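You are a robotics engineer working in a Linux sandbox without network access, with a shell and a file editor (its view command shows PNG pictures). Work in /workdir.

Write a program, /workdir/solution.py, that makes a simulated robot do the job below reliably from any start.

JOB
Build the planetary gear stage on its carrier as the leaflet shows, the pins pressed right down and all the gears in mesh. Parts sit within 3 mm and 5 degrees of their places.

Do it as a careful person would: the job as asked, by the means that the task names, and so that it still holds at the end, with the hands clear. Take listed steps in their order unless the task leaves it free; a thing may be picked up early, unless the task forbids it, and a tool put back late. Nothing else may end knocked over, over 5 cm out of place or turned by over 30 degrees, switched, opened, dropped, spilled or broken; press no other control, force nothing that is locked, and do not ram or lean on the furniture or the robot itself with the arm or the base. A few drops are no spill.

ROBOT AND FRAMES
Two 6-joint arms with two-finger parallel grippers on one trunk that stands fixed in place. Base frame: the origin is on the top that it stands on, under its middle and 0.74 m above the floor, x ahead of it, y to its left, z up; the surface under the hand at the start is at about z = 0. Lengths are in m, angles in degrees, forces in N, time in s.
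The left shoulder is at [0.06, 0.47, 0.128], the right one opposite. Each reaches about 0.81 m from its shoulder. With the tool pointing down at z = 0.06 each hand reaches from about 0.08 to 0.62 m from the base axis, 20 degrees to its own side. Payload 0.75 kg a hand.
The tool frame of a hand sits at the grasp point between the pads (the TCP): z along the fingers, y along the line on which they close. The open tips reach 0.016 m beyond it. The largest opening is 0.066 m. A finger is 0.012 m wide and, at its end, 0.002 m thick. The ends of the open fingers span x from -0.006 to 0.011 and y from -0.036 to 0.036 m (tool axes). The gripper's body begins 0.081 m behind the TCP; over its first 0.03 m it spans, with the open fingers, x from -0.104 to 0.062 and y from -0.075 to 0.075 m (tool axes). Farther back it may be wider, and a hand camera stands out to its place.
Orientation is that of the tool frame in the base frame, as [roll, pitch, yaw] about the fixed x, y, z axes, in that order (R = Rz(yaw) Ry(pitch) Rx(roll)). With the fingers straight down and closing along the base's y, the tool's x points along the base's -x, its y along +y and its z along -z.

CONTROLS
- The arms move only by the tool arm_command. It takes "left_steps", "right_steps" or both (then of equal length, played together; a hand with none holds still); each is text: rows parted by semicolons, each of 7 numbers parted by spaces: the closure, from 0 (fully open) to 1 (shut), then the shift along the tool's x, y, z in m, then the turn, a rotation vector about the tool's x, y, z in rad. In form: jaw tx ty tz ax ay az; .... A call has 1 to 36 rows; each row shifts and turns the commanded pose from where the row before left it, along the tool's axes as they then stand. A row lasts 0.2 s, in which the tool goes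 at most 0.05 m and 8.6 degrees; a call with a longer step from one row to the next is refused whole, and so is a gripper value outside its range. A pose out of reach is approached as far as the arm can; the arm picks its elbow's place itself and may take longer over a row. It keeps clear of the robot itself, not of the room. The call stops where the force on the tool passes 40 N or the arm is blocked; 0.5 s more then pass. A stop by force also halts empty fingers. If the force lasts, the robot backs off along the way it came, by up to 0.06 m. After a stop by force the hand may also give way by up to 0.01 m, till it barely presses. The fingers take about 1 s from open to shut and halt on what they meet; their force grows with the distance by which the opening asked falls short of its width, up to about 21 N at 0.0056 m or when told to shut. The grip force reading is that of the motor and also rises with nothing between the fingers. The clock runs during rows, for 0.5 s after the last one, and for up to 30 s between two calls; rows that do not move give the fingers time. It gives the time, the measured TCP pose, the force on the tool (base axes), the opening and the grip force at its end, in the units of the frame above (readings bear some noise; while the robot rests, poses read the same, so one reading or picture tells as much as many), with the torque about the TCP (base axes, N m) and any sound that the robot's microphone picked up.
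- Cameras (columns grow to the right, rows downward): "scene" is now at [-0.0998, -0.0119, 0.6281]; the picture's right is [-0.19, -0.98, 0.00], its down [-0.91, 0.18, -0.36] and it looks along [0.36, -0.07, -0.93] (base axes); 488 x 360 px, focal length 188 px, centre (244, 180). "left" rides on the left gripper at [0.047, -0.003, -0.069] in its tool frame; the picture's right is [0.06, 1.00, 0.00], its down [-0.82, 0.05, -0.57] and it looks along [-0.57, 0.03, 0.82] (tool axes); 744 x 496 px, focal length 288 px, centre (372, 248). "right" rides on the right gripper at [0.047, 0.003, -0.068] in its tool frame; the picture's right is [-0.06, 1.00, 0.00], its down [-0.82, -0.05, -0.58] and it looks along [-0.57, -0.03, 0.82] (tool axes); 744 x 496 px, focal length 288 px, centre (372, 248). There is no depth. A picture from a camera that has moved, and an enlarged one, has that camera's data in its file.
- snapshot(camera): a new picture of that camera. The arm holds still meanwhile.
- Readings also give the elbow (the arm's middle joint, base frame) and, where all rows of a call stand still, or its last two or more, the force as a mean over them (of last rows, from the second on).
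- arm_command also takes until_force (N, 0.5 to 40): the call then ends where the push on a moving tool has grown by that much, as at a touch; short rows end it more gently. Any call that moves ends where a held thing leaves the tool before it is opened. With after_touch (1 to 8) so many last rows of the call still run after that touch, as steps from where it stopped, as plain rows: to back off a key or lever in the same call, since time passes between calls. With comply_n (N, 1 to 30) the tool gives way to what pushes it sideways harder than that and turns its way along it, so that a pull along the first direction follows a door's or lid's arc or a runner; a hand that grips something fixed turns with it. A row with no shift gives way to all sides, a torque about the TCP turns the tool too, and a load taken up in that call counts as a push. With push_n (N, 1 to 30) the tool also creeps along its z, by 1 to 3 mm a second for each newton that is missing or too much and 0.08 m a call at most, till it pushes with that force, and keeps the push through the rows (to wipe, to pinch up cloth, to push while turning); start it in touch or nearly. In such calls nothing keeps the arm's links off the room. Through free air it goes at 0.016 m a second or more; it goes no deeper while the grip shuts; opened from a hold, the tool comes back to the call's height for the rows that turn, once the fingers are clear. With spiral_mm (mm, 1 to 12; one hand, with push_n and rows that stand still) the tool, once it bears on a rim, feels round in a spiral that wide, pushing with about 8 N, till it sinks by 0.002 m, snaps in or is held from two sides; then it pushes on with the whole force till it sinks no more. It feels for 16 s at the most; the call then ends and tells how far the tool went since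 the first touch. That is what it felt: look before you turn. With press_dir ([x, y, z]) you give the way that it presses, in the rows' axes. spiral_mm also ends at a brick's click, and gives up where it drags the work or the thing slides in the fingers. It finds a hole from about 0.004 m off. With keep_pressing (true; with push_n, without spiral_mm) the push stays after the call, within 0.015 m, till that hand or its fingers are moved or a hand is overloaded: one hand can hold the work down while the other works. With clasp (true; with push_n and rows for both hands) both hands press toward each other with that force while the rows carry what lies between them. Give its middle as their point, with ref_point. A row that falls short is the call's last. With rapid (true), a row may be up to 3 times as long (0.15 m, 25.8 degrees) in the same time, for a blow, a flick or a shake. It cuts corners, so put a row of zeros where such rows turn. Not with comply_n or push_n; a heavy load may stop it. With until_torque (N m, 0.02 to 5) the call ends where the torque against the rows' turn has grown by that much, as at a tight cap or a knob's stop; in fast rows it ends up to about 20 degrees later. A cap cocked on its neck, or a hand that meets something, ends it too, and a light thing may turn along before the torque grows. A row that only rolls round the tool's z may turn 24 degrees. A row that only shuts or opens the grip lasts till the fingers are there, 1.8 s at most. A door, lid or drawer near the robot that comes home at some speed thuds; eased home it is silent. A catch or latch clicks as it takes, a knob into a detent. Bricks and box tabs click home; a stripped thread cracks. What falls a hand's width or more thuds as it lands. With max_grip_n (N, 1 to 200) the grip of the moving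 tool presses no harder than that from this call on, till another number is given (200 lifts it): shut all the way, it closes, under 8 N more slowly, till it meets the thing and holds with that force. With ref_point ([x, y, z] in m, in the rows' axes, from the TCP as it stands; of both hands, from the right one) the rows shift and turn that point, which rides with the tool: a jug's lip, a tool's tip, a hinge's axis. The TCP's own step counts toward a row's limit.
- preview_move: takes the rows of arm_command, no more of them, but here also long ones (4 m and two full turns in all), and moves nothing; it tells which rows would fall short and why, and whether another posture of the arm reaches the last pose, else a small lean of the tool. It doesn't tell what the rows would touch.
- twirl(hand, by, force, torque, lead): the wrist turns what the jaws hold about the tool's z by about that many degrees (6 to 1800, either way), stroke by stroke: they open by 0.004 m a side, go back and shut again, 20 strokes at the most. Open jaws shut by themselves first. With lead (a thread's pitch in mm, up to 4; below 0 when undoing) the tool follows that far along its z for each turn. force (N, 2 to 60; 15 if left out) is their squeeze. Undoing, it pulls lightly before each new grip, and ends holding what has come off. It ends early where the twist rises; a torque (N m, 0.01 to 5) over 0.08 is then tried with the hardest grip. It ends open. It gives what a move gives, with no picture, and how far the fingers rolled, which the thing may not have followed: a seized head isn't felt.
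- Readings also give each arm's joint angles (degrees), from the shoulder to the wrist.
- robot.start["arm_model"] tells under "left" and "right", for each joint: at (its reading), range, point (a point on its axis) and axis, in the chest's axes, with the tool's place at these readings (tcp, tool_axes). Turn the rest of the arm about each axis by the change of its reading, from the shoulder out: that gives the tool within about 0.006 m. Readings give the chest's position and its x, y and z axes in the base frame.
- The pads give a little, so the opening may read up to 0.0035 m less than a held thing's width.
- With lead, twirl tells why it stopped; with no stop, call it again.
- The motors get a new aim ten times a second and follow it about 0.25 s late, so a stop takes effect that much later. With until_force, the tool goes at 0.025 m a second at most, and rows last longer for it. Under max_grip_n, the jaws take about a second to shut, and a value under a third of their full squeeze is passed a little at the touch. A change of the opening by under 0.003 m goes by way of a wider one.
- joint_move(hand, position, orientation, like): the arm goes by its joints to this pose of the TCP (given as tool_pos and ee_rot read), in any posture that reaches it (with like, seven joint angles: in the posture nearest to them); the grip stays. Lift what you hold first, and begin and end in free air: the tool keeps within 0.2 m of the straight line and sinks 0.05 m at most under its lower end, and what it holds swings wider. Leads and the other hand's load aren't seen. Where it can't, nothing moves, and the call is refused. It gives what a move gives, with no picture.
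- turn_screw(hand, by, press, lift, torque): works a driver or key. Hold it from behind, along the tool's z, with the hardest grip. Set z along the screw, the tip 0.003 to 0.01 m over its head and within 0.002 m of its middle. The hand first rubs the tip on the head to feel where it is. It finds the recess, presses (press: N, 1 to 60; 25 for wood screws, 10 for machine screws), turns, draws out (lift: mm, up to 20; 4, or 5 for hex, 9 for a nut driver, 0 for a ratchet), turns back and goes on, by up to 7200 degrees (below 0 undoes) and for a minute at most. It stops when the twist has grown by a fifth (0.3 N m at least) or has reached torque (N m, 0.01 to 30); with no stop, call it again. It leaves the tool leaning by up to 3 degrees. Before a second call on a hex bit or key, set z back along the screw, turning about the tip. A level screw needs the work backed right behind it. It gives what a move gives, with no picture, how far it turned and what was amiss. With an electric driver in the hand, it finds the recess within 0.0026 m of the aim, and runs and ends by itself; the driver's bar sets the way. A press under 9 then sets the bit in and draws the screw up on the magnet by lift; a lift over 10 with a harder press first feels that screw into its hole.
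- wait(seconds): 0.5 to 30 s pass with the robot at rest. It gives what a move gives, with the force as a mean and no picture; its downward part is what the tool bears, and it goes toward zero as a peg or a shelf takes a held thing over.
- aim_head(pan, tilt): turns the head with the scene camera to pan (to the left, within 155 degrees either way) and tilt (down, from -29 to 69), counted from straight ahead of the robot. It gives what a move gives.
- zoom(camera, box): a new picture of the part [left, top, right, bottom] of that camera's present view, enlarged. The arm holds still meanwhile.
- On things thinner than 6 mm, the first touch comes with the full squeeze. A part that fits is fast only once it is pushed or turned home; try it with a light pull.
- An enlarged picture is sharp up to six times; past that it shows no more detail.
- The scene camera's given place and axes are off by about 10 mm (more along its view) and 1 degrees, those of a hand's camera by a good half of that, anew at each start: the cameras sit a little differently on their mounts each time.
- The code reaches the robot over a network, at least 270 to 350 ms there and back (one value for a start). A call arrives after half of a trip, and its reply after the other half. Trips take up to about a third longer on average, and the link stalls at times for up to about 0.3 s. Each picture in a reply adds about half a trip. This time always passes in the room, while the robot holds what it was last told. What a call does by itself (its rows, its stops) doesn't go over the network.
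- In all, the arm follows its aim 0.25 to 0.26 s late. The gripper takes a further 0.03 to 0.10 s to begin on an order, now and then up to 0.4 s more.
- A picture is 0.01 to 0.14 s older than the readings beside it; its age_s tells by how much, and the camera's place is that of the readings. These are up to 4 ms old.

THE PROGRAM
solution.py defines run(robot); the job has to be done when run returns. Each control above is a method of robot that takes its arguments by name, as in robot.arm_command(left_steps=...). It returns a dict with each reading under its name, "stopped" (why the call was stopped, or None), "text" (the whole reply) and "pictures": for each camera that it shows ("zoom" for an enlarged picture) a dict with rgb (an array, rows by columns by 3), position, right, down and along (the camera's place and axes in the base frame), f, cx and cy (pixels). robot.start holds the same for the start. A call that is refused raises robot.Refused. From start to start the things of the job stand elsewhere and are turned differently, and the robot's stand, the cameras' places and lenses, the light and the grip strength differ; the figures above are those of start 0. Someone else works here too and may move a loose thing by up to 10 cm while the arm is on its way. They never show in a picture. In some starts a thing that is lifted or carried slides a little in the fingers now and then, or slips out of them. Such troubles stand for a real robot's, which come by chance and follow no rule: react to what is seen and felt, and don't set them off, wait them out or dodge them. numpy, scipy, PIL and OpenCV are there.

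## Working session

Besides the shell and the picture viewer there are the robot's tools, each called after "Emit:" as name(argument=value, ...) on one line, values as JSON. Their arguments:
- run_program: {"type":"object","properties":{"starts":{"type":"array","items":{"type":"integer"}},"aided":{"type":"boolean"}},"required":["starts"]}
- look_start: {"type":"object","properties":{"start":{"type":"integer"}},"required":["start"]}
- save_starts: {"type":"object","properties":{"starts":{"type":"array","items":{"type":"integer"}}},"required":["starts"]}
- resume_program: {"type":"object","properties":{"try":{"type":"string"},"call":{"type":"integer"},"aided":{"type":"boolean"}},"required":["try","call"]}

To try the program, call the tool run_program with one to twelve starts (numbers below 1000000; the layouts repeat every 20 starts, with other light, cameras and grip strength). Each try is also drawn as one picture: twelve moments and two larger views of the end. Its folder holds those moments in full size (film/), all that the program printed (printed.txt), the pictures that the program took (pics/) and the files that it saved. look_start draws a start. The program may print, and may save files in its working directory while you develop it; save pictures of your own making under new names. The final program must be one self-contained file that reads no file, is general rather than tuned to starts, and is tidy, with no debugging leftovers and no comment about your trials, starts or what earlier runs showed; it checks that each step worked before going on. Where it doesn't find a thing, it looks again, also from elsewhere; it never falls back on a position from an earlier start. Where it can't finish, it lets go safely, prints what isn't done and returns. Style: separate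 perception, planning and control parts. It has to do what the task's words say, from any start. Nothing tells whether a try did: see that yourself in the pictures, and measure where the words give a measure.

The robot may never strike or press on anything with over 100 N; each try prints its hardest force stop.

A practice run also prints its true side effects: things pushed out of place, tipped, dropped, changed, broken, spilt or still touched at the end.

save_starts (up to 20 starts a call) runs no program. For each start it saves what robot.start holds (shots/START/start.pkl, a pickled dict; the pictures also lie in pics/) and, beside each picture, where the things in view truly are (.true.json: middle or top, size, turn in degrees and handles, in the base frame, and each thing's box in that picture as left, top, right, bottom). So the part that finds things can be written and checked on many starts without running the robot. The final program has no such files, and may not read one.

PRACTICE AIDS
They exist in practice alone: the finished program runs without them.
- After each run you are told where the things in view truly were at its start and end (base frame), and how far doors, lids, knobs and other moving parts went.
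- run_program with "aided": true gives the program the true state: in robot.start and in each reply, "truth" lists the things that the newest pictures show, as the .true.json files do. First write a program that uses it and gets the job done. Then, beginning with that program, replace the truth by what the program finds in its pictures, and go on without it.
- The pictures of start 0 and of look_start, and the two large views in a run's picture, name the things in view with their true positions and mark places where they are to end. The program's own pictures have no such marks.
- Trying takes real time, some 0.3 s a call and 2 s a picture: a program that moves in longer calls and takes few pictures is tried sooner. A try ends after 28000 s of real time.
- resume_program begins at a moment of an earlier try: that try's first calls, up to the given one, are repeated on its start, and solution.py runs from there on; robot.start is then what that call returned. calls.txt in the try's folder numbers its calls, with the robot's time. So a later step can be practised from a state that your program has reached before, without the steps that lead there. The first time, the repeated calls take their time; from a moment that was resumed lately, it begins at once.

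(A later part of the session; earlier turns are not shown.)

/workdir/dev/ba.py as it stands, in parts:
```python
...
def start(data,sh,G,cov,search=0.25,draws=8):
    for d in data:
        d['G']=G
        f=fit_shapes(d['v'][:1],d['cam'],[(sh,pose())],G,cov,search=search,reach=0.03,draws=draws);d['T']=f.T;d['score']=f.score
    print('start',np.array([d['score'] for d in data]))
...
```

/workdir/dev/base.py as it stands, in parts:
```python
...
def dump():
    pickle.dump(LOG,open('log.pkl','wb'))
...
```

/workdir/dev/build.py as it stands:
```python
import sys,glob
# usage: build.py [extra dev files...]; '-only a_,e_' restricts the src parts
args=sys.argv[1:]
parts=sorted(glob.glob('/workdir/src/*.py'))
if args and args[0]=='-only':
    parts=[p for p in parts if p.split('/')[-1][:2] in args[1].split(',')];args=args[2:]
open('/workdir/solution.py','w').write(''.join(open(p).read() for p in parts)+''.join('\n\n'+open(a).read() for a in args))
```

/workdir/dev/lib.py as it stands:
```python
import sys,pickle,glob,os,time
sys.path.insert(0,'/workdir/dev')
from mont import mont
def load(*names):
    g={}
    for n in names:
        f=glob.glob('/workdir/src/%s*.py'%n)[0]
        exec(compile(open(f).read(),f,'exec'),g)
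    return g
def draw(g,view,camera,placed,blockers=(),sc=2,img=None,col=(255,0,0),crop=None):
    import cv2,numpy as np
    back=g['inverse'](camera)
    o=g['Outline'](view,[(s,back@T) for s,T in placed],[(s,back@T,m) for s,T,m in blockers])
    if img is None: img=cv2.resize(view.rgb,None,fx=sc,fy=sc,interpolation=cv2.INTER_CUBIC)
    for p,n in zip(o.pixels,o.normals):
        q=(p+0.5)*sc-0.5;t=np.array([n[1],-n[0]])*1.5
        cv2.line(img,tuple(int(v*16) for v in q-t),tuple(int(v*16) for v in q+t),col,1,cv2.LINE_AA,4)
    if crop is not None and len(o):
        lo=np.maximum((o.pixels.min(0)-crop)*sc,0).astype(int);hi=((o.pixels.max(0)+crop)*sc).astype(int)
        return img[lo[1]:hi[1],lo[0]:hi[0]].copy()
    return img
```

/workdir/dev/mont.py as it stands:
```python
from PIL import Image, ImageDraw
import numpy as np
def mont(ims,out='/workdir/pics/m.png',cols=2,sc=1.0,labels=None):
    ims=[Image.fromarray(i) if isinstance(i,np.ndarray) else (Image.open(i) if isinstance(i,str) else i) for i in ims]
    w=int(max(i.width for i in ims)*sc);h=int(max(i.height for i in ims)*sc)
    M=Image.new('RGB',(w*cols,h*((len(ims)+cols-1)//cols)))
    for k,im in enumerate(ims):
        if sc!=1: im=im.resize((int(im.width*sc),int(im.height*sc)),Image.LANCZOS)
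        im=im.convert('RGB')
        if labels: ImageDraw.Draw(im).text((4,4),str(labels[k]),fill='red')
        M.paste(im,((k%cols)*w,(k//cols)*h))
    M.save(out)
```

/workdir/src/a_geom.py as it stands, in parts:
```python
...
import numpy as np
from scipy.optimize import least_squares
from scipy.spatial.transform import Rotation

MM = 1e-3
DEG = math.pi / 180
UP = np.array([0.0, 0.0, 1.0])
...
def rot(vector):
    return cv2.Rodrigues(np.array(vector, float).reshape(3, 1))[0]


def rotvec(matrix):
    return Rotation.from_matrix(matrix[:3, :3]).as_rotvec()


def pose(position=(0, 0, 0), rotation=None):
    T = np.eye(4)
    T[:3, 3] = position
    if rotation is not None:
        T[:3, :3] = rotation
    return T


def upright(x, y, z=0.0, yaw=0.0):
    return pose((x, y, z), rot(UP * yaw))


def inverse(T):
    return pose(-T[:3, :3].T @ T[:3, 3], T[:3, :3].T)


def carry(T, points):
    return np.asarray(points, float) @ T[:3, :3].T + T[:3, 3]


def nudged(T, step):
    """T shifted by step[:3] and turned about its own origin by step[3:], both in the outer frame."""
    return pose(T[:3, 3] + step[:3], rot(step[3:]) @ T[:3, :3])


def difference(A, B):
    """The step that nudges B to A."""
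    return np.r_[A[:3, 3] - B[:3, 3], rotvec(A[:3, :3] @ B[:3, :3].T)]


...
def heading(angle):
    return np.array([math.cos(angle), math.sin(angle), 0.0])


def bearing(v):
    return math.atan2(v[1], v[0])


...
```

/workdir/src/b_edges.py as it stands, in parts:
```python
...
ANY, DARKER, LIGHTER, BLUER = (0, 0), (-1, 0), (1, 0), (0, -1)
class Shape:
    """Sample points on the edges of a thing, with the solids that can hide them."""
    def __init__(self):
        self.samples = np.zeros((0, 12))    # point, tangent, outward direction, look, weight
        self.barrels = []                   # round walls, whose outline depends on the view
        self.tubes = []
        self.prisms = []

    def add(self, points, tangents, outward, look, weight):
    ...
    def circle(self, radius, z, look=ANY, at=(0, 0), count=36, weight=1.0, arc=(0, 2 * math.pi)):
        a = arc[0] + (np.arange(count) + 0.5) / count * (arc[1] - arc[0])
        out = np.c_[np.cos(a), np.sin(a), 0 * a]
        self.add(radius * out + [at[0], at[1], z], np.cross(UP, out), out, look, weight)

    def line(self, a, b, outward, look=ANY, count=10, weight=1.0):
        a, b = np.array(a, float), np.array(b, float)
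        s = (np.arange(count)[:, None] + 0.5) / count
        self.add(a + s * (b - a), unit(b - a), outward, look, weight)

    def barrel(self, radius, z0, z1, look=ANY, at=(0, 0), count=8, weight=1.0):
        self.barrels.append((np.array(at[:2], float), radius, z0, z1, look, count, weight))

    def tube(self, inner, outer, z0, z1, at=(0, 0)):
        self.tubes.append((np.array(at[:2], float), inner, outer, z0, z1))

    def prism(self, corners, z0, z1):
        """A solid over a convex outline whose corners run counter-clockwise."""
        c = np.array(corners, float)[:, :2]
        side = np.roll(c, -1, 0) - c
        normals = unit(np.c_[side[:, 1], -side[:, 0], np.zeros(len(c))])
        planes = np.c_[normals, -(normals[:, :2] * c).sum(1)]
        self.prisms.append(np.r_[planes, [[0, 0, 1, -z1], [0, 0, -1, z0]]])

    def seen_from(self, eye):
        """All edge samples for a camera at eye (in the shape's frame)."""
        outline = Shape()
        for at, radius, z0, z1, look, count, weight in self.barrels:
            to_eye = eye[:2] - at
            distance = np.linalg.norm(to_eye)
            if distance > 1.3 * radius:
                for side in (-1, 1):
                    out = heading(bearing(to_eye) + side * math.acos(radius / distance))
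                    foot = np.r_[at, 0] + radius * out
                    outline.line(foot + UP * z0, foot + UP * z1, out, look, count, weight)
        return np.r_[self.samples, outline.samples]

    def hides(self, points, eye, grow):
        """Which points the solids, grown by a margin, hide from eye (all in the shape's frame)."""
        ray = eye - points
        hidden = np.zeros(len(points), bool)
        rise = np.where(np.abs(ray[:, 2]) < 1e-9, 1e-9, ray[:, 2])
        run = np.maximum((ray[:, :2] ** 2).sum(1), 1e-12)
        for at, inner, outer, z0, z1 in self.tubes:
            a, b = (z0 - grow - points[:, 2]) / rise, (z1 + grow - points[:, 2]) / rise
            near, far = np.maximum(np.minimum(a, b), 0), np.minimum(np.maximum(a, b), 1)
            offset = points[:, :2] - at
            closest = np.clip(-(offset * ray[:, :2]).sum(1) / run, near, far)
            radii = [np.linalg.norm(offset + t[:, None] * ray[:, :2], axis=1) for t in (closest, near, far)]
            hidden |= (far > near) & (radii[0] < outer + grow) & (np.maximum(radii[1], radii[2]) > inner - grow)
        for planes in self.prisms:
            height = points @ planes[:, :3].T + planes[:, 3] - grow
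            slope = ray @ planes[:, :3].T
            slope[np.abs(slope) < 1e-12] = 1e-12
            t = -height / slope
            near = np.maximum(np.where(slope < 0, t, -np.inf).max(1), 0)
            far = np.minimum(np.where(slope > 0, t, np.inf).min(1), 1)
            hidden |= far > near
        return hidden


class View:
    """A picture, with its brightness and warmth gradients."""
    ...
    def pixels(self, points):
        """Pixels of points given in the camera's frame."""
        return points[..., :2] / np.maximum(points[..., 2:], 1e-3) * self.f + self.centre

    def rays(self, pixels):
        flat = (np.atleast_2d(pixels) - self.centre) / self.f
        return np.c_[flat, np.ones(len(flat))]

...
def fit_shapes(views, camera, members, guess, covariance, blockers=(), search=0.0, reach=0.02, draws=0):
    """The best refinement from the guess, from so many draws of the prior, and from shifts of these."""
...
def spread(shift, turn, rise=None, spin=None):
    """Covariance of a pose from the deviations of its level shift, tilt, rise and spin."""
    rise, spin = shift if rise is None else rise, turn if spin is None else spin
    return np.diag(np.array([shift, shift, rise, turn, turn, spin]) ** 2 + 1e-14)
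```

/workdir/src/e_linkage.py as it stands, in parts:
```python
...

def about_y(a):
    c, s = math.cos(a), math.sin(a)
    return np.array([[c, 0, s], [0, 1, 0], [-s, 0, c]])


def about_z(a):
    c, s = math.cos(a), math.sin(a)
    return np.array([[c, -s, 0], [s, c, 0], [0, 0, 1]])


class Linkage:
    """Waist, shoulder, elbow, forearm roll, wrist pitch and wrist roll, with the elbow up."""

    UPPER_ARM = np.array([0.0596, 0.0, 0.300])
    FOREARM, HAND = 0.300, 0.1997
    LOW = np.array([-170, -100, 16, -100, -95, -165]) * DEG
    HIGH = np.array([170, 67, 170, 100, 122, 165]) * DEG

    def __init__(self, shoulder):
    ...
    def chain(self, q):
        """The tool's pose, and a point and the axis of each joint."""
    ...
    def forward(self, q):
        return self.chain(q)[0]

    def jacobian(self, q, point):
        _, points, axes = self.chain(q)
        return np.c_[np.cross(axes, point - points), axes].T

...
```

View /workdir/pics/m.png

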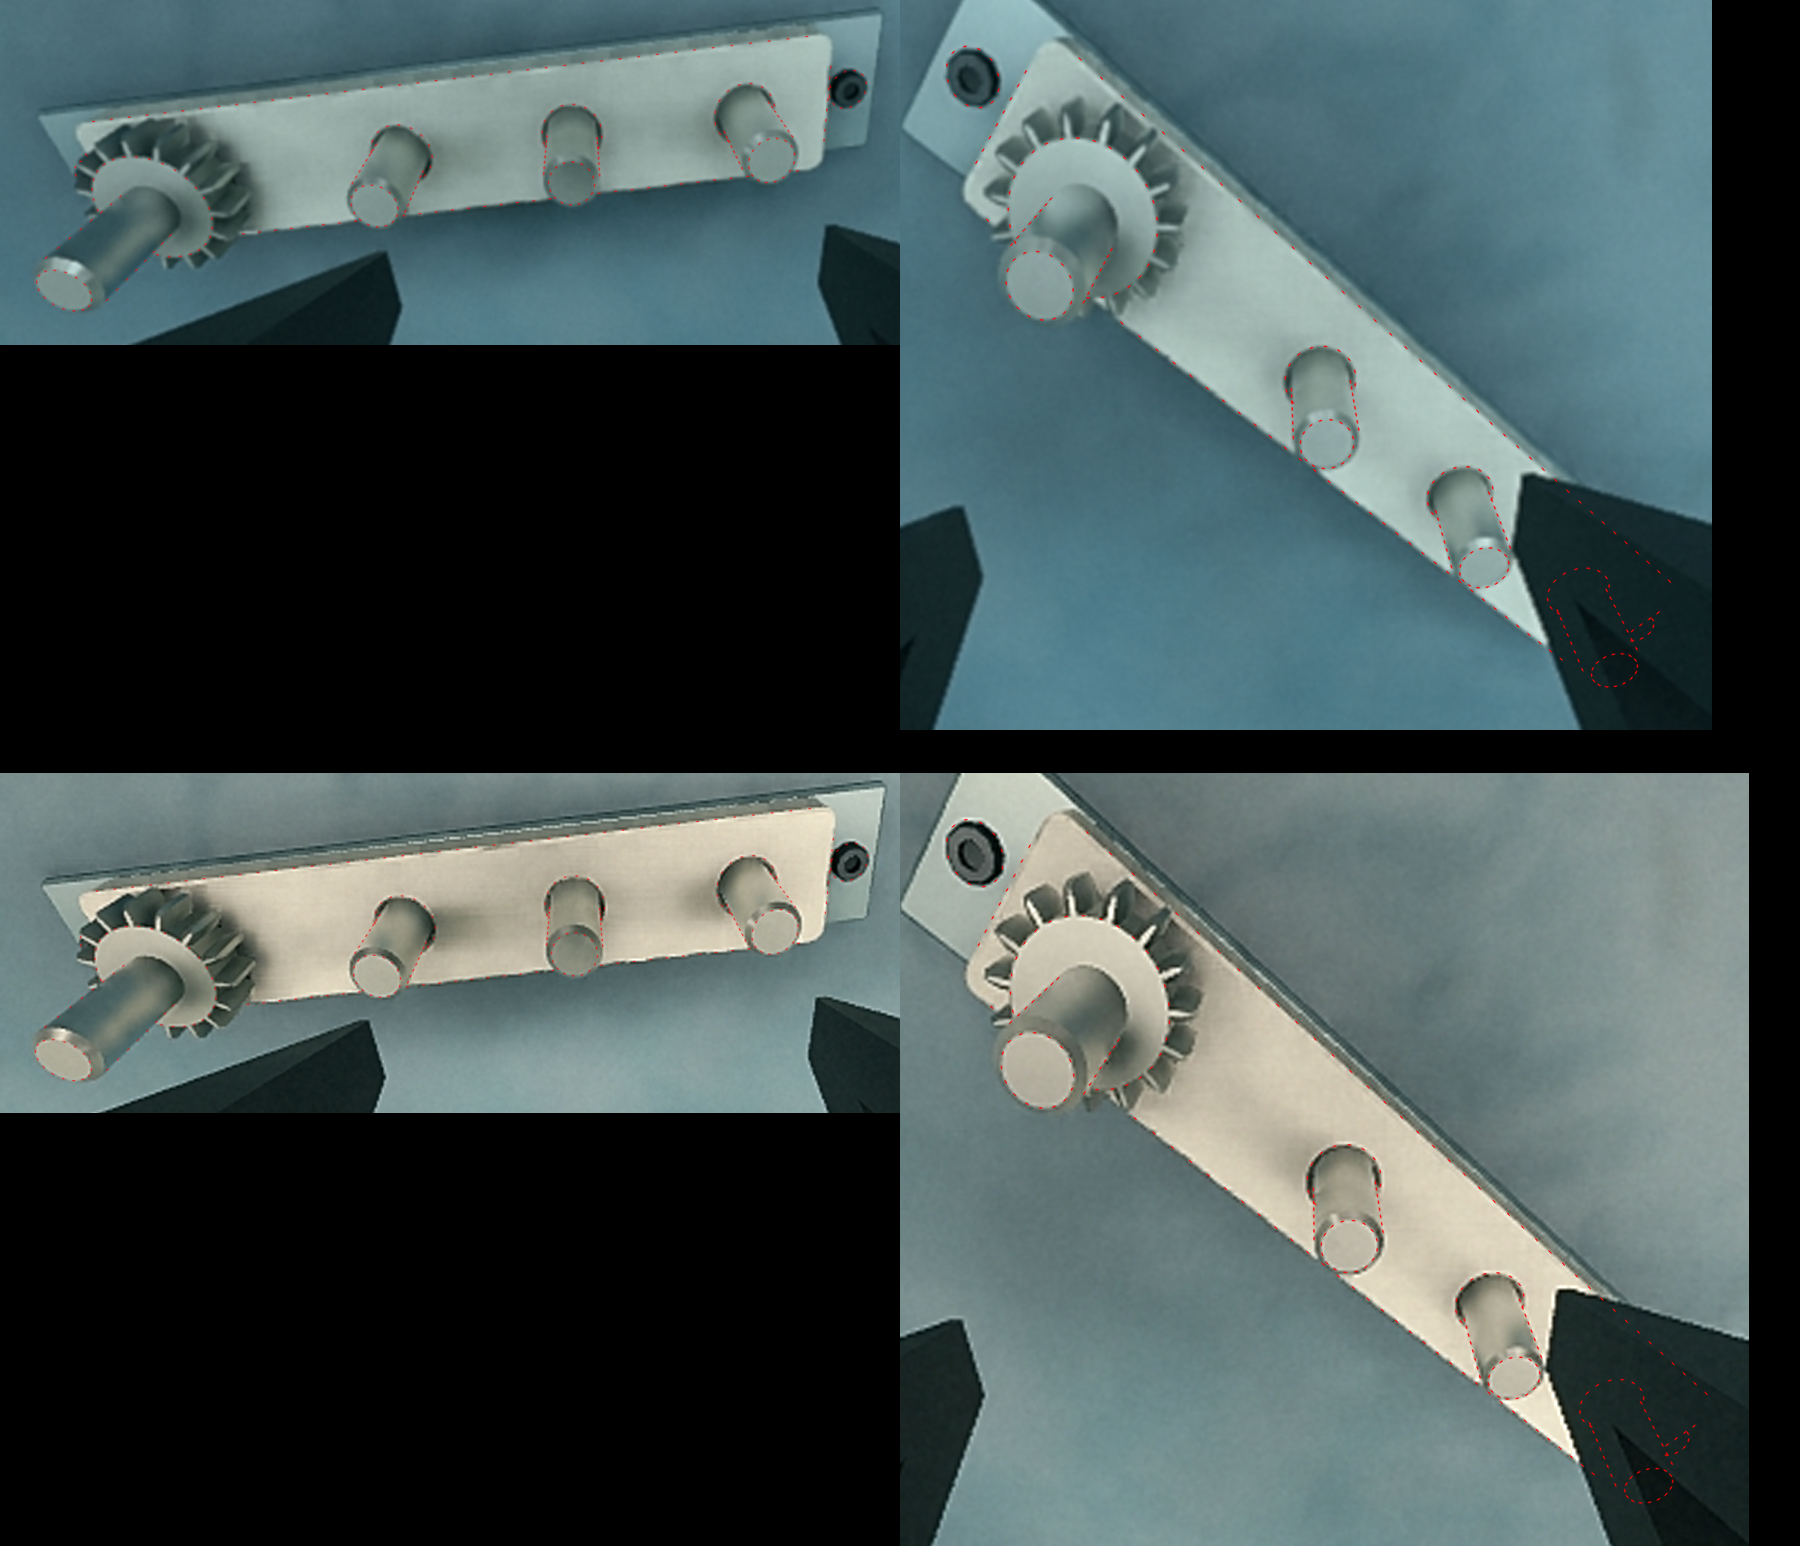

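```bash
cd /workdir; python3 - <<'EOF'
import re
p='src/b_edges.py';s=open(p).read()
s=s.replace('''        self.prisms = []
''','''        self.blocks = []                    # convex solids, as the planes that bound them
''')
a=s.index('    def prism(self');b=s.index('    def seen_from')
s=s[:a]+'''    def block(self, corners):
        self.blocks.append(np.unique(ConvexHull(corners).equations.round(6), axis=0))

    def prism(self, outline, z0, z1):
        self.block([(c[0], c[1], z) for c in outline for z in (z0, z1)])

    def distance(self, points):
        """A lower bound of each point's distance from the solids; negative inside them."""
        nearest = np.full(len(points), np.inf)
        for at, inner, outer, z0, z1 in self.tubes:
            r = np.linalg.norm(points[:, :2] - at, axis=1)
            beside = np.maximum(r - outer, inner - r) if inner else r - outer
            over = np.maximum(points[:, 2] - z1, z0 - points[:, 2])
            nearest = np.minimum(nearest, np.where(np.minimum(beside, over) > 0, np.hypot(beside, over),
                                                   np.maximum(beside, over)))
        for planes in self.blocks:
            nearest = np.minimum(nearest, (points @ planes[:, :3].T + planes[:, 3]).max(1))
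        return nearest

'''+s[b:]
s=s.replace('for planes in self.prisms:','for planes in self.blocks:')
s=s.replace('''        """All edge samples''','''        """All edge samples''')
s=s.replace('''    def seen_from(self, eye):''','''    def in_metres(self):
        """Scales a shape that was drawn in millimetres."""
        self.samples[:, :3] *= MM
        self.barrels = [(at * MM, r * MM, z0 * MM, z1 * MM, *rest) for at, r, z0, z1, *rest in self.barrels]
        self.tubes = [tuple(value * MM for value in tube) for tube in self.tubes]
        self.blocks = [planes * [1, 1, 1, MM] for planes in self.blocks]
        return self

    def seen_from(self, eye):''')
open(p,'w').write(s)
p='src/a_geom.py';s=open(p).read()
s=s.replace('from scipy.optimize import least_squares\n','from scipy.spatial import ConvexHull\n')
s=s.replace('''def rotvec(matrix):''','''def about_y(a):
    c, s = math.cos(a), math.sin(a)
    return np.array([[c, 0, s], [0, 1, 0], [-s, 0, c]])


def about_z(a):
    c, s = math.cos(a), math.sin(a)
    return np.array([[c, -s, 0], [s, c, 0], [0, 0, 1]])


def rotvec(matrix):''').replace('pose((x, y, z), rot(UP * yaw))','pose((x, y, z), about_z(yaw))')
open(p,'w').write(s)
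p='src/e_linkage.py';s=open(p).read()
a=s.index('def about_y');b=s.index('class Linkage')
open(p,'w').write(s[:a]+s[b:])
EOF
cat > src/c_parts.py <<'EOF'


# ======================================================================================
# Perception: the things of the job, drawn in millimetres, standing on their origins
# ======================================================================================

STATIONS = [33 * MM * heading(k * 120 * DEG) for k in range(3)]     # the carrier's outer holes
RACK_SLOTS = [0.0, 42 * MM, 84 * MM, 138 * MM]                      # three pins, then the sun
FINGERTIP = np.array([3.0, 0.0, 18.0]) * MM                         # between the tips, in the hand's frame
WIDEST = 66 * MM


def pin_shape():
    s = Shape()
    s.circle(4.8, 40, count=20)
    s.circle(6, 38.8, count=20)
    s.circle(6, 1.2, count=32)
    s.barrel(6, 2, 38, count=14)
    s.tube(0, 6, 0.5, 39)
    return s.in_metres()


def bush_shape():
    s = Shape()
    s.circle(12, 1.7, count=40)
    s.circle(12, 0.3, BLUER, count=40)
    s.circle(9, 15.7, count=28)
    s.circle(8.2, 16.5, count=28)
    s.circle(6.7, 16.5, LIGHTER, count=24)
    s.circle(6.15, 15.9, count=16)
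    s.barrel(9, 3, 15, count=5)
    s.tube(6.1, 9, 0, 16)
    s.tube(6.1, 12, 0, 1.9)
    return s.in_metres()


def planet_shape():
    s = Shape()
    s.circle(15.5, 14, DARKER, count=54)
    s.circle(10.05, 14, LIGHTER)
    s.circle(9.2, 13.2, count=24)
    s.circle(9.2, 1.0, count=24)
    s.tube(9.2, 19.2, 0.5, 12)
    s.tube(9.2, 15.5, 0.5, 13.4)
    return s.in_metres()


def sun_shape():
    s = Shape()
    s.circle(4.5, 60, count=20)
    s.circle(6, 58.5, count=20)
    s.barrel(6, 27, 58, count=12)
    s.circle(12.4, 26, DARKER, count=45)
    s.tube(0, 6, 26, 58.7)
    s.tube(0, 16.2, 12, 24)
    s.tube(0, 5, 0, 12)
    return s.in_metres()


def ring_shape():
    s = Shape()
    s.circle(62, 13.7, count=90)
    s.circle(62, 0.3, LIGHTER, count=90)
    s.circle(54.5, 14, count=90)
    s.tube(49.5, 62, 0, 13.5)
    return s.in_metres()


def plate_shape():
    s = Shape()
    rim = []
    for k in range(3):
        here, beyond, out = (heading((k * 120 + turn) * DEG) for turn in (0, 120, 60))
        s.circle(10.2, 6, DARKER, at=33 * here, count=10, arc=((k * 120 - 60) * DEG, (k * 120 + 60) * DEG))
        s.line(33 * here + 10.2 * out + 6 * UP, 33 * beyond + 10.2 * out + 6 * UP, out, DARKER, count=20)
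        s.circle(6.5, 5.2, LIGHTER, at=33 * here, count=16)
        rim += [33 * here + 10 * heading((k * 120 + turn) * DEG) for turn in (-60, -20, 20, 60)]
    s.circle(13, 19.7)
    s.circle(7.0, 20, LIGHTER, count=24)
    s.circle(6.2, 19.2, count=24)
    s.prism(rim, 0, 5.2)
    s.tube(6.2, 13, 0, 19.3)
    return s.in_metres()


def fixture_shape():
    """The base plate with its three posts, and the carrier; its x axis points at an outer hole."""
    s = Shape()
    s.circle(45.5, 24, DARKER, count=90)
    s.circle(5.13, 24, LIGHTER, count=20)
    s.tube(0, 45.5, 8, 24)
    for k, station in enumerate(STATIONS):
        s.circle(6.08, 24, LIGHTER, at=station / MM, count=20)
        u = heading((k * 120 + 60) * DEG)
        v = np.cross(UP, u)
        top = [53.1 * u - 9.3 * v, 74.7 * u - 9.3 * v, 74.7 * u + 9.3 * v, 53.1 * u + 9.3 * v]
        for a, b, out in zip(top, np.roll(top, -1, 0), (-v, u, v, -u)):
            s.line(a + 0.12 * (b - a) + 25.2 * UP, b + 0.12 * (a - b) + 25.2 * UP, out, count=7)
        s.prism(top, 8, 25.2)
        s.tube(0, 4.2, 25, 36, at=66.5 * u)
    for k in range(4):
        u, v = heading(k * 90 * DEG), heading((k + 1) * 90 * DEG)
        s.line(82.1 * u - 70 * v + 7.6 * UP, 82.1 * u + 70 * v + 7.6 * UP, u, count=24)
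        s.circle(4.58, 8.1, LIGHTER, at=68.75 * (u + v), count=12)
    s.prism([(x, y) for x in (-82, 82) for y in (-82, 82)], 0, 7.5)
    return s.in_metres()


def rack_shape():
    s = Shape()
    for side in (-1, 1):
        s.line((-16, 16 * side, 15.5), (154, 16 * side, 15.5), (0, side, 0), DARKER, count=40)
        s.line((69 + 89 * side, -11, 15.5), (69 + 89 * side, 11, 15.5), (side, 0, 0), DARKER, count=8)
        s.circle(4.6, 6.5, LIGHTER, at=(69 + 97 * side, 0), count=12)
    for slot in RACK_SLOTS[:3]:
        s.circle(7.25, 15.6, LIGHTER, at=(slot / MM, 0), count=16)
    s.prism([(x, y) for x in (-20, 158) for y in (-16, 16)], 0, 15.6)
    s.prism([(x, y) for x in (-35, 173) for y in (-17, 17)], 0, 5)
    return s.in_metres()


def finger_corners(width, z):
    """Corners of both fingers' sections at a height z along the hand, in metres."""
    back = FINGERTIP[2] - z
    return np.array([[(x, side * (width / 2 + y), z) for x in (-2 * MM - 0.363 * back, 8 * MM + 0.189 * back)
                      for y in (0.1 * back, 1.5 * MM + 0.478 * back)] for side in (-1, 1)])


def finger_shape(width):
    s = Shape()
    tips, middles, roots = (finger_corners(width, z * MM) for z in (18, -17, -60))
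    for side, tip, middle, root in zip((-1, 1), tips, middles, roots):
        s.line(tip[0], tip[2], UP, LIGHTER, count=12)
        s.line(tip[2] + [0, side * 0.4 * MM, 0], tip[3] - [0, side * 0.4 * MM, 0], (1, 0, 0), LIGHTER, 3, 2)
        s.line(tip[0], middle[0], (-1, 0, 0), LIGHTER, count=24)
        s.line(tip[3], tip[3] + 0.85 * (middle[3] - tip[3]), (0.3, side, 0.5), LIGHTER, count=24)
        s.block(np.r_[tip, root])
        s.block(np.r_[middle, root, root + [0, side * 0.06, 0]])
    return s


def trunk_shape():
    """The robot's foot, the block on it and the pole that leans back to its head."""
    s = Shape()
    s.tube(0, 52, 0, 55)
    s.tube(0, 40, 55, 110)
    s.block([22 * heading(k * 45 * DEG) + centre for k in range(8) for centre in ((0, 0, 100), (-100, 0, 600))])
    return s.in_metres()


class Kind:
    """A kind of part, with its measures given in millimetres.

    The fingers hold it by a wall of the given width, whose middle is wall from its axis, with their
    tips at the height grip. In the stage it stands at the height seat, and on its way down it meets
    its guide at entry above that. period is the turn that brings it onto itself (0 for a round part).
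    """

    def __init__(self, name, shape, radius, height, width, grip, seat, entry, wall=0.0, period=0.0):
        self.name, self.shape, self.period = name, shape, period
        self.radius, self.height, self.width = radius * MM, height * MM, width * MM
        self.grip, self.seat, self.entry, self.wall = grip * MM, seat * MM, entry * MM, wall * MM


PIN = Kind("pin", pin_shape(), 6, 40, width=12, grip=27, seat=12, entry=12)
BUSH = Kind("bush", bush_shape(), 12, 16.5, width=18, grip=6, seat=24, entry=28)
PLANET = Kind("planet", planet_shape(), 19.5, 14, width=38.5, grip=4, seat=26, entry=26)
RING = Kind("ring", ring_shape(), 62, 14, width=12.5, grip=3, seat=26, entry=14, wall=55.7)
SUN = Kind("sun", sun_shape(), 16.5, 60, width=12, grip=44, seat=14, entry=14)
PLATE = Kind("plate", plate_shape(), 43, 20, width=26, grip=9, seat=40.5, entry=33.5, period=120 * DEG)
FIXTURE, RACK, TRUNK = fixture_shape(), rack_shape(), trunk_shape()
EOF
cat >> src/e_linkage.py <<'EOF'


class Calibration:
    """Where a hand truly is at given joint readings, learnt from its camera's views of the fixture.

    Its values are the joints' offsets, the give of shoulder and elbow under load, the shift of the
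    arm's base, and the shift and turn of the hand on the wrist.
    """

    USUAL = np.r_[np.zeros(6), -0.03 * DEG, -0.2 * DEG, np.zeros(9)]
    DEVIATION = np.r_[[2.5 * DEG] * 6, 0.05 * DEG, 0.15 * DEG, [12 * MM] * 3, [1.5 * MM] * 3, [0.5 * DEG] * 3]
    NOISE = spread(0.4 * MM, 0.15 * DEG)

    def __init__(self, linkage):
        self.linkage = linkage
        self.values, self.covariance = self.USUAL.copy(), np.diag(self.DEVIATION ** 2)
        self.sightings = []
        self.latest = None          # joints of the latest sighting, and what the model missed there

    @property
    def base(self):
        return self.values[8:11]

    def model(self, q, load):
        """The hand's pose, and its change with the values."""
        bent = q + self.values[:6]
        bent[1:3] += self.values[6:8] * load[1:3]
        flange, points, axes = self.linkage.chain(bent)
        T = flange @ nudged(pose(), self.values[11:])
        joints = np.c_[np.cross(axes, T[:3, 3] - points), axes].T
        T[:3, 3] += self.base
        return T, np.c_[joints, joints[:, 1:3] * load[1:3], np.eye(6, 3), np.kron(np.eye(2), flange[:3, :3])]

    def hand(self, q):
        T = self.model(q, self.linkage.load(q))[0]
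        if self.latest is None:
            return T
        there, missed = self.latest
        return nudged(T, missed * math.exp(-np.sum(((q - there)[:5] / (20 * DEG)) ** 2)))

    def doubt(self, q):
        slopes = self.model(q, self.linkage.load(q))[1]
        return slopes @ self.covariance @ slopes.T + self.NOISE

    def joints(self, T, rounds=3):
        """The joint readings at which the hand is at T."""
        aim = T
        for _ in range(rounds):
            q = self.linkage.joints(aim)
            aim = nudged(self.linkage.forward(q), difference(T, self.hand(q)))
        return self.linkage.joints(aim)

    def learn(self, q, T, covariance, lasting=True):
        """Takes in a sighting of the hand; one made under load holds only until the next."""
        load = self.linkage.load(q)
        if lasting:
            self.sightings.append((q, load, T, np.linalg.inv(covariance + self.NOISE)))
            for _ in range(3):
                self._improve()
        self.latest = (q, difference(T, self.model(q, load)[0]))

    def _improve(self):
        information = np.diag(self.DEVIATION ** -2.0)
        pull = information @ (self.USUAL - self.values)
        for q, load, seen, weight in self.sightings:
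            T, slopes = self.model(q, load)
            error = difference(seen, T)
            if len(self.sightings) > 3:
                weight = weight / (1 + error @ weight @ error / 30)
            information = information + slopes.T @ weight @ slopes
            pull = pull + slopes.T @ weight @ error
        self.covariance = np.linalg.inv(information)
        self.values = self.values + self.covariance @ pull
EOF
cd dev; cat > t_fing.py <<'EOF'
from lib import *
g=load('a_','b_','c_','e_');globals().update(g)
np.set_printoptions(precision=2,suppress=True,linewidth=200)
def tool(r,h): return pose(r[h+'_tool_pos'],Rotation.from_euler('xyz',r[h+'_ee_rot'],degrees=True).as_matrix())
E=[];t0=time.time()
for i in range(20):
    s=pickle.load(open(f'../shots/{i}/start.pkl','rb'))
    for h in('left','right'):
        v=View(s['pictures'][h]);M=inverse(tool(s,h))@v.reported
        sh=finger_shape(s[h+'_gripper_width'])
        f=fit_shapes([v],M,[(sh,pose())],pose(),spread(0.006,0.5*DEG),search=0.15,draws=6)
        E.append(np.r_[difference(f.T,pose())*[1e3,1e3,1e3,57,57,57],f.score,f.count])
E=np.array(E);print(E.mean(0),E.std(0),E.min(0),time.time()-t0)
im=draw(g,v,M,[(sh,f.T)],sc=1)
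yy,xx=np.mgrid[0:496,0:744];P=carry(inverse(f.T)@M,v.rays(np.c_[xx.ravel(),yy.ravel()])*0.3)
hid=sh.hides(P,(inverse(f.T)@M)[:3,3],0).reshape(496,744);im[hid]=im[hid]//2+[0,90,0]
mont([im],cols=1)
L=Linkage([0.06,-0.47,0.128])
for p in([0.14,0,0.12],[0.18,-0.27,0.12],[0.38,-0.44,0.27]):
    q=L.joints(pose(p,about_z(bearing(np.array(p)-L.shoulder))@about_y(math.pi)));print(np.degrees(q),L.load(q))
EOF
python3 t_fing.py
```

```text
[  0.22   0.45  -0.32  -0.05  -0.05   0.08   0.87 132.  ] [6.34 3.48 5.22 0.33 0.3  0.43 0.1  0.  ] [-12.35  -7.67 -10.46  -0.73  -0.91  -0.65   0.41 132.  ] 16.65767526626587
[80.34 25.21 75.22  0.   79.57 -0.  ] [ 0.    7.1   3.63 -0.    0.06  0.  ]
[ 59.04 -19.8  131.47   0.    68.34   0.  ] [0.   2.56 3.43 0.   0.06 0.  ]
[ 5.36 -6.8  89.76 -0.   97.04 -0.  ] [ 0.    4.11  3.66 -0.    0.06  0.  ]
```

View /workdir/pics/m.png

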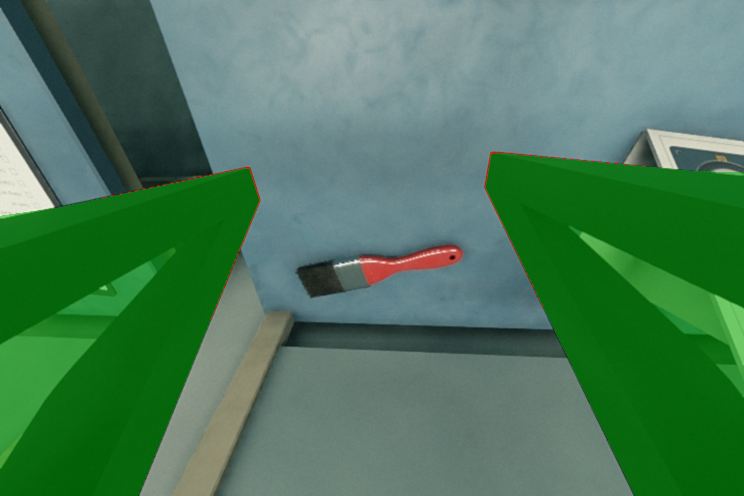

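```bash
cd /workdir; cat > src/f_arm.py <<'EOF'


# ======================================================================================
# Control: moving a soft arm whose joints stick
# ======================================================================================

class Trouble(Exception):
    """A step didn't work out."""


class Arm:
    """One arm, moved by its joints. Poses of the hand are true ones, by the arm's calibration.

    A joint moves only once its command leads it by more than its friction takes up, so the arm
    keeps track of each joint's lead, and turns it round at once where the joint is to turn round.
    """

    SAG = np.array([0, -0.2, -0.2, 0, 0, 0]) * DEG                  # per N m of load
    FRICTION = np.array([0.16, 0.06, 0.06, 0.18, 0.24, 0.22]) * DEG
    FRICTION_PER_LOAD = np.array([0, 0.085, 0.085, 0, 0, 0]) * DEG
    STIFFNESS = np.array([200.0, 140, 100, 30, 37, 10])             # N m / rad
    ROW_SHIFT, ROW_TURN, ROWS = 0.045, 8 * DEG, 36

    def __init__(self, robot, name):
        self.robot, self.name = robot, name
        shoulder = np.array(robot.start["arm_model"][name]["point"][1]) + robot.start["chest position"]
        self.linkage = Linkage(shoulder)
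        self.calibration = Calibration(self.linkage)
        self.lead, self.closure, self.stopped = np.zeros(6), 0.0, None
        self._read(robot.start)
        self.first_view = View(robot.start["pictures"][name])
        self.reported_mount = inverse(self.linkage.forward(self.q)) @ self.first_view.reported
        self.mount = self.reported_mount

    def _read(self, reply):
        rotation = Rotation.from_euler("xyz", reply[self.name + "_ee_rot"], degrees=True).as_matrix()
        self.q = self.linkage.joints(pose(reply[self.name + "_tool_pos"], rotation))
        self.width, self.force = reply[self.name + "_gripper_width"], np.array(reply[self.name + "_force"])

    @property
    def hand(self):
        return self.calibration.hand(self.q)

    @property
    def camera(self):
        return self.hand @ self.mount

    def _friction(self, q):
        return self.FRICTION + self.FRICTION_PER_LOAD * np.abs(self.linkage.load(q))

    def _balance(self, q):
        """The command that holds the arm at q with no help from friction."""
        return q + self.SAG * self.linkage.load(q)

    def _rows(self, commands):
        rows = []
        for a, b in zip(commands, commands[1:]):
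            step = difference(self.linkage.forward(b), self.linkage.forward(a))
            parts = int(1.1 * max(np.linalg.norm(step[:3]) / self.ROW_SHIFT, np.linalg.norm(step[3:]) / self.ROW_TURN)) + 1
            poses = [self.linkage.forward(a + (b - a) * k / parts) for k in range(parts + 1)]
            for step in (inverse(A) @ B for A, B in zip(poses, poses[1:])):
                rows.append(" ".join(f"{value:.6f}" for value in (self.closure, *step[:3, 3], *rotvec(step))))
        return rows

    def _send(self, commands, touching):
        """Plays joint commands from the present one on; tells whether all were played."""
        rows = self._rows([self._balance(self.q) + self.lead] + list(commands))
        calls = -(-len(rows) // self.ROWS)
        for k in range(calls):
            steps = "; ".join(rows[k * len(rows) // calls:(k + 1) * len(rows) // calls])
            reply = self.robot.arm_command(**{self.name + "_steps": steps})
            self._read(reply)
            self.stopped = reply["stopped"] or next((key for key in reply if "out of reach" in key), None)
            if self.stopped:
                self.lead = np.zeros(6)
                return False
        self.lead = commands[-1] - self._balance(self.q)
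        if not touching:
            self.lead = np.clip(self.lead, -self._friction(self.q), self._friction(self.q))
        return True

    def follow(self, path, touching=False, push=None):
        """Goes through joint readings, a row for each; push holds the extra torques to be given at each."""
        commands, before = [], self.q
        way = np.zeros(6)
        for k, q in enumerate(path):
            way = np.where(np.abs(q - before) > 0.004 * DEG, np.sign(q - before), way)
            commands.append(self._balance(q) + way * self._friction(q) + (0 if push is None else push[k] / self.STIFFNESS))
            before = q
        return self._send(commands + commands[-1:], touching)

    def line(self, T, pace=0.02):
        """Joint readings along the straight line to T, with a gentle start and end."""
        start = self.hand
        step = difference(T, start)
        count = 1 + int(1.5 * max(np.linalg.norm(step[:3]) / pace, np.linalg.norm(step[3:]) / (250 * pace * DEG)))
        return [self.calibration.joints(nudged(start, step * ease((k + 1) / count))) for k in range(count)]

    def move(self, T, pace=0.02):
        return self.follow(self.line(T, pace))

    def set_fingers(self, width, touching=False):
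        self.closure = float(np.clip(1 - width / WIDEST, 0, 1))
        return self._send([self._balance(self.q) + self.lead] * 2, touching)

    def miss(self, T, point):
        """What is left between hand and T, at a point of the hand, once the shoulder alone has levelled them.

        Also gives the turn of the shoulder that this takes, and the joints' effect on the point.
        """
        q = self.q.copy()
        for _ in range(3):
            hand = self.calibration.hand(q)
            slopes = self.linkage.jacobian(q, carry(self.linkage.forward(q), point))
            error = np.r_[carry(T, point) - carry(hand, point), rotvec(T @ inverse(hand))]
            q[1] += error[2] / slopes[2, 1]
        return error, q[1] - self.q[1], slopes

    def poise(self, T, point, height, tolerance, spin=1.0 * DEG, tries=8):
        """Comes to rest some height over T, so that lowering the shoulder alone brings a point home.

        Large errors go to the whole arm; small ones go to the wrist, which moves more finely.
        """
        for _ in range(tries):
            error, turn, slopes = self.miss(T, point)
            rise = -turn * slopes[2, 1] - height
            off, tilt = np.linalg.norm(error[:2]), np.linalg.norm(error[3:5])
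            height_suits = -max(0.4 * height, 1 * MM) < rise < max(height, 1 * MM)
            if off < tolerance and tilt < 0.8 * DEG and abs(error[5]) < spin and height_suits:
                return True
            step = np.zeros(6)
            weights = np.r_[[1 / (0.1 * MM)] * 3, [1 / DEG] * 2, 1 / spin]
            step[[1, 3, 4, 5]] = np.linalg.lstsq(slopes[:, [1, 3, 4, 5]] * weights[:, None], error * weights, rcond=None)[0]
            if np.linalg.norm((error - slopes @ step)[3:5]) > 0.6 * DEG:
                step = np.linalg.solve(slopes, error)
            step[1] = 0 if height_suits and not step[2] else step[1] + turn + height / slopes[2, 1]
            step[np.abs(step) < np.array([0.03, 0, 0.03, 0.3 * tolerance / 0.2 / DEG, 0.3 * tolerance / 0.2 / DEG, 0.2]) * DEG] = 0
            if not self.follow([self.q + step]):
                return False
        return False

    def look(self, box=None):
        """A picture of the hand's camera, or of a box in it; the joint readings are brought up to date."""
        reply = self.robot.snapshot(camera=self.name) if box is None else self.robot.zoom(camera=self.name, box=box)
        view = View(next(iter(reply["pictures"].values())))
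        command = self._balance(self.q) + self.lead
        self.q = self.linkage.joints(view.reported @ inverse(self.reported_mount))
        self.lead = command - self._balance(self.q)
        return view
EOF
python3 - <<'EOF'
p='/workdir/src/a_geom.py';s=open(p).read()
s+='''

def ease(share):
    return 0.5 - 0.5 * math.cos(math.pi * share)
'''
open(p,'w').write(s)
import pickle,numpy as np
L=pickle.load(open('/workdir/runs/005_start1/log.pkl','rb'))
for i in(73,74):
    p=list(L[i][1]['pictures'].values())[0];print({k:v for k,v in p.items() if k!='rgb'})
EOF
```

```text
{'position': array([ 0.1304, -0.2555,  0.1206]), 'right': array([-0.8315,  0.5555, -0.0048]), 'down': array([0.4515, 0.6808, 0.5768]), 'along': array([ 0.3237,  0.4774, -0.817 ]), 'f': 287.6, 'cx': 372.0, 'cy': 248.0, 'age_s': 0.049}
{'position': array([ 0.1303, -0.2556,  0.1205]), 'right': array([-0.8315,  0.5555, -0.0049]), 'down': array([0.4515, 0.6809, 0.5766]), 'along': array([ 0.3236,  0.4772, -0.8171]), 'f': 1064.5, 'cx': 372.0, 'cy': 547.8, 'age_s': 0.031}
```

```bash
cd /workdir/dev; python3 - <<'EOF'
import json,glob,numpy as np
from collections import defaultdict
A=defaultdict(list)
for i in range(20):
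    th={}
    for f in glob.glob(f'../shots/{i}/pics/*.true.json'):
        for t in json.load(open(f))['things']: th[(t['name'],tuple(t['centre']))]=t
    for (n,c),t in th.items(): A[n].append((*c[:2],t['yaw'],i))
for n,v in A.items():
    v=np.array(v);print(n,len(v),v.min(0),v.max(0))
print(np.array(A['gear stage leaflet']))
EOF
cat > x_scene.py <<'EOF'
import pickle
def run(robot):
    arms=[Arm(robot,h) for h in('left','right')]
    for a in arms:
        b=a.q[0];sh=a.linkage.shoulder
        def at(b,r,z): return a.linkage.joints(pose(sh*[1,1,0]+r*heading(b)+z*UP,about_z(b)@about_y(math.pi)))
        path=[];q0=a.q
        for q1 in(at(b,0.3,0.33),at(0,0.3,0.33)):
            n=2+int(np.abs(q1-q0).max()/(3*DEG));path+=[q0+(q1-q0)*ease((k+1)/n) for k in range(n)];q0=q1
        a.follow(path)
    r=robot.aim_head(pan=0,tilt=69)
    full=robot.snapshot(camera='scene');v=View(full['pictures']['scene'])
    c=v.pixels(carry(inverse(v.reported),[(x,y,0) for x in(-0.16,0.42) for y in(-0.52,0.52)]))
    lo,hi=np.maximum(c.min(0),0),np.minimum(c.max(0),v.size)
    pics=[]
    for i in range(3):
        for j in range(2):
            a=lo+(hi-lo)*[i/3,j/2];b=lo+(hi-lo)*[(i+1)/3,(j+1)/2]
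            box=[max(int(a[0])-2,0),max(int(a[1])-2,0),min(int(b[0])+2,488),min(int(b[1])+2,360)]
            z=robot.zoom(camera='scene',box=box);pics.append((box,dict(z['pictures']['zoom']),z.get('truth')))
    pickle.dump((dict(full['pictures']['scene']),full.get('truth'),pics),open('scene.pkl','wb'))
    print([(b,p['rgb'].shape,p['f']) for b,p,_ in pics[:1]])
EOF
python3 build.py -only a_,b_,c_,e_,f_ x_scene.py
```

```text
flanged bronze bush 60 [-4.60e-02 -3.19e-01 -1.28e+02  0.00e+00] [  0.255   0.325 104.     19.   ]
planet gear 60 [-2.80e-02 -3.40e-01 -1.21e+02  0.00e+00] [  0.241   0.147 126.     19.   ]
sun gear shaft 20 [ 3.50e-02 -3.89e-01 -9.00e+01  0.00e+00] [ 0.215  0.239 90.    19.   ]
carrier plate 20 [  0.148  -0.472 -99.      0.   ] [ 0.314  0.436 92.    19.   ]
ring gear 20 [ 2.00e-02 -2.43e-01 -1.19e+02  0.00e+00] [ 0.249  0.245 64.    19.   ]
steel parts dish 17 [  0.495   0.43  -90.      0.   ] [  0.495   0.53  -90.     19.   ]
paint brush 18 [  0.515  -0.51  -76.      0.   ] [  0.515  -0.41  -76.     19.   ]
planet pin 47 [ 3.50e-02 -3.35e-01 -9.00e+01  1.00e+00] [ 0.215  0.185 90.    19.   ]
gear stage leaflet 12 [  0.411  -0.139 -99.      2.   ] [  0.476   0.149 -75.     18.   ]
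[[ 4.58e-01  1.44e-01 -8.40e+01  2.00e+00]
 [ 4.64e-01 -1.39e-01 -9.90e+01  3.00e+00]
 [ 4.62e-01 -1.18e-01 -7.80e+01  4.00e+00]
 [ 4.52e-01  6.20e-02 -7.50e+01  6.00e+00]
 [ 4.66e-01 -7.90e-02 -7.90e+01  8.00e+00]
 [ 4.56e-01  8.70e-02 -9.20e+01  9.00e+00]
 [ 4.34e-01 -1.02e-01 -8.80e+01  1.00e+01]
 [ 4.31e-01  1.49e-01 -9.10e+01  1.10e+01]
 [ 4.11e-01 -2.80e-02 -8.90e+01  1.20e+01]
 [ 4.61e-01  1.19e-01 -9.80e+01  1.30e+01]
 [ 4.64e-01 -5.40e-02 -9.30e+01  1.50e+01]
 [ 4.76e-01 -6.90e-02 -8.10e+01  1.80e+01]]
```

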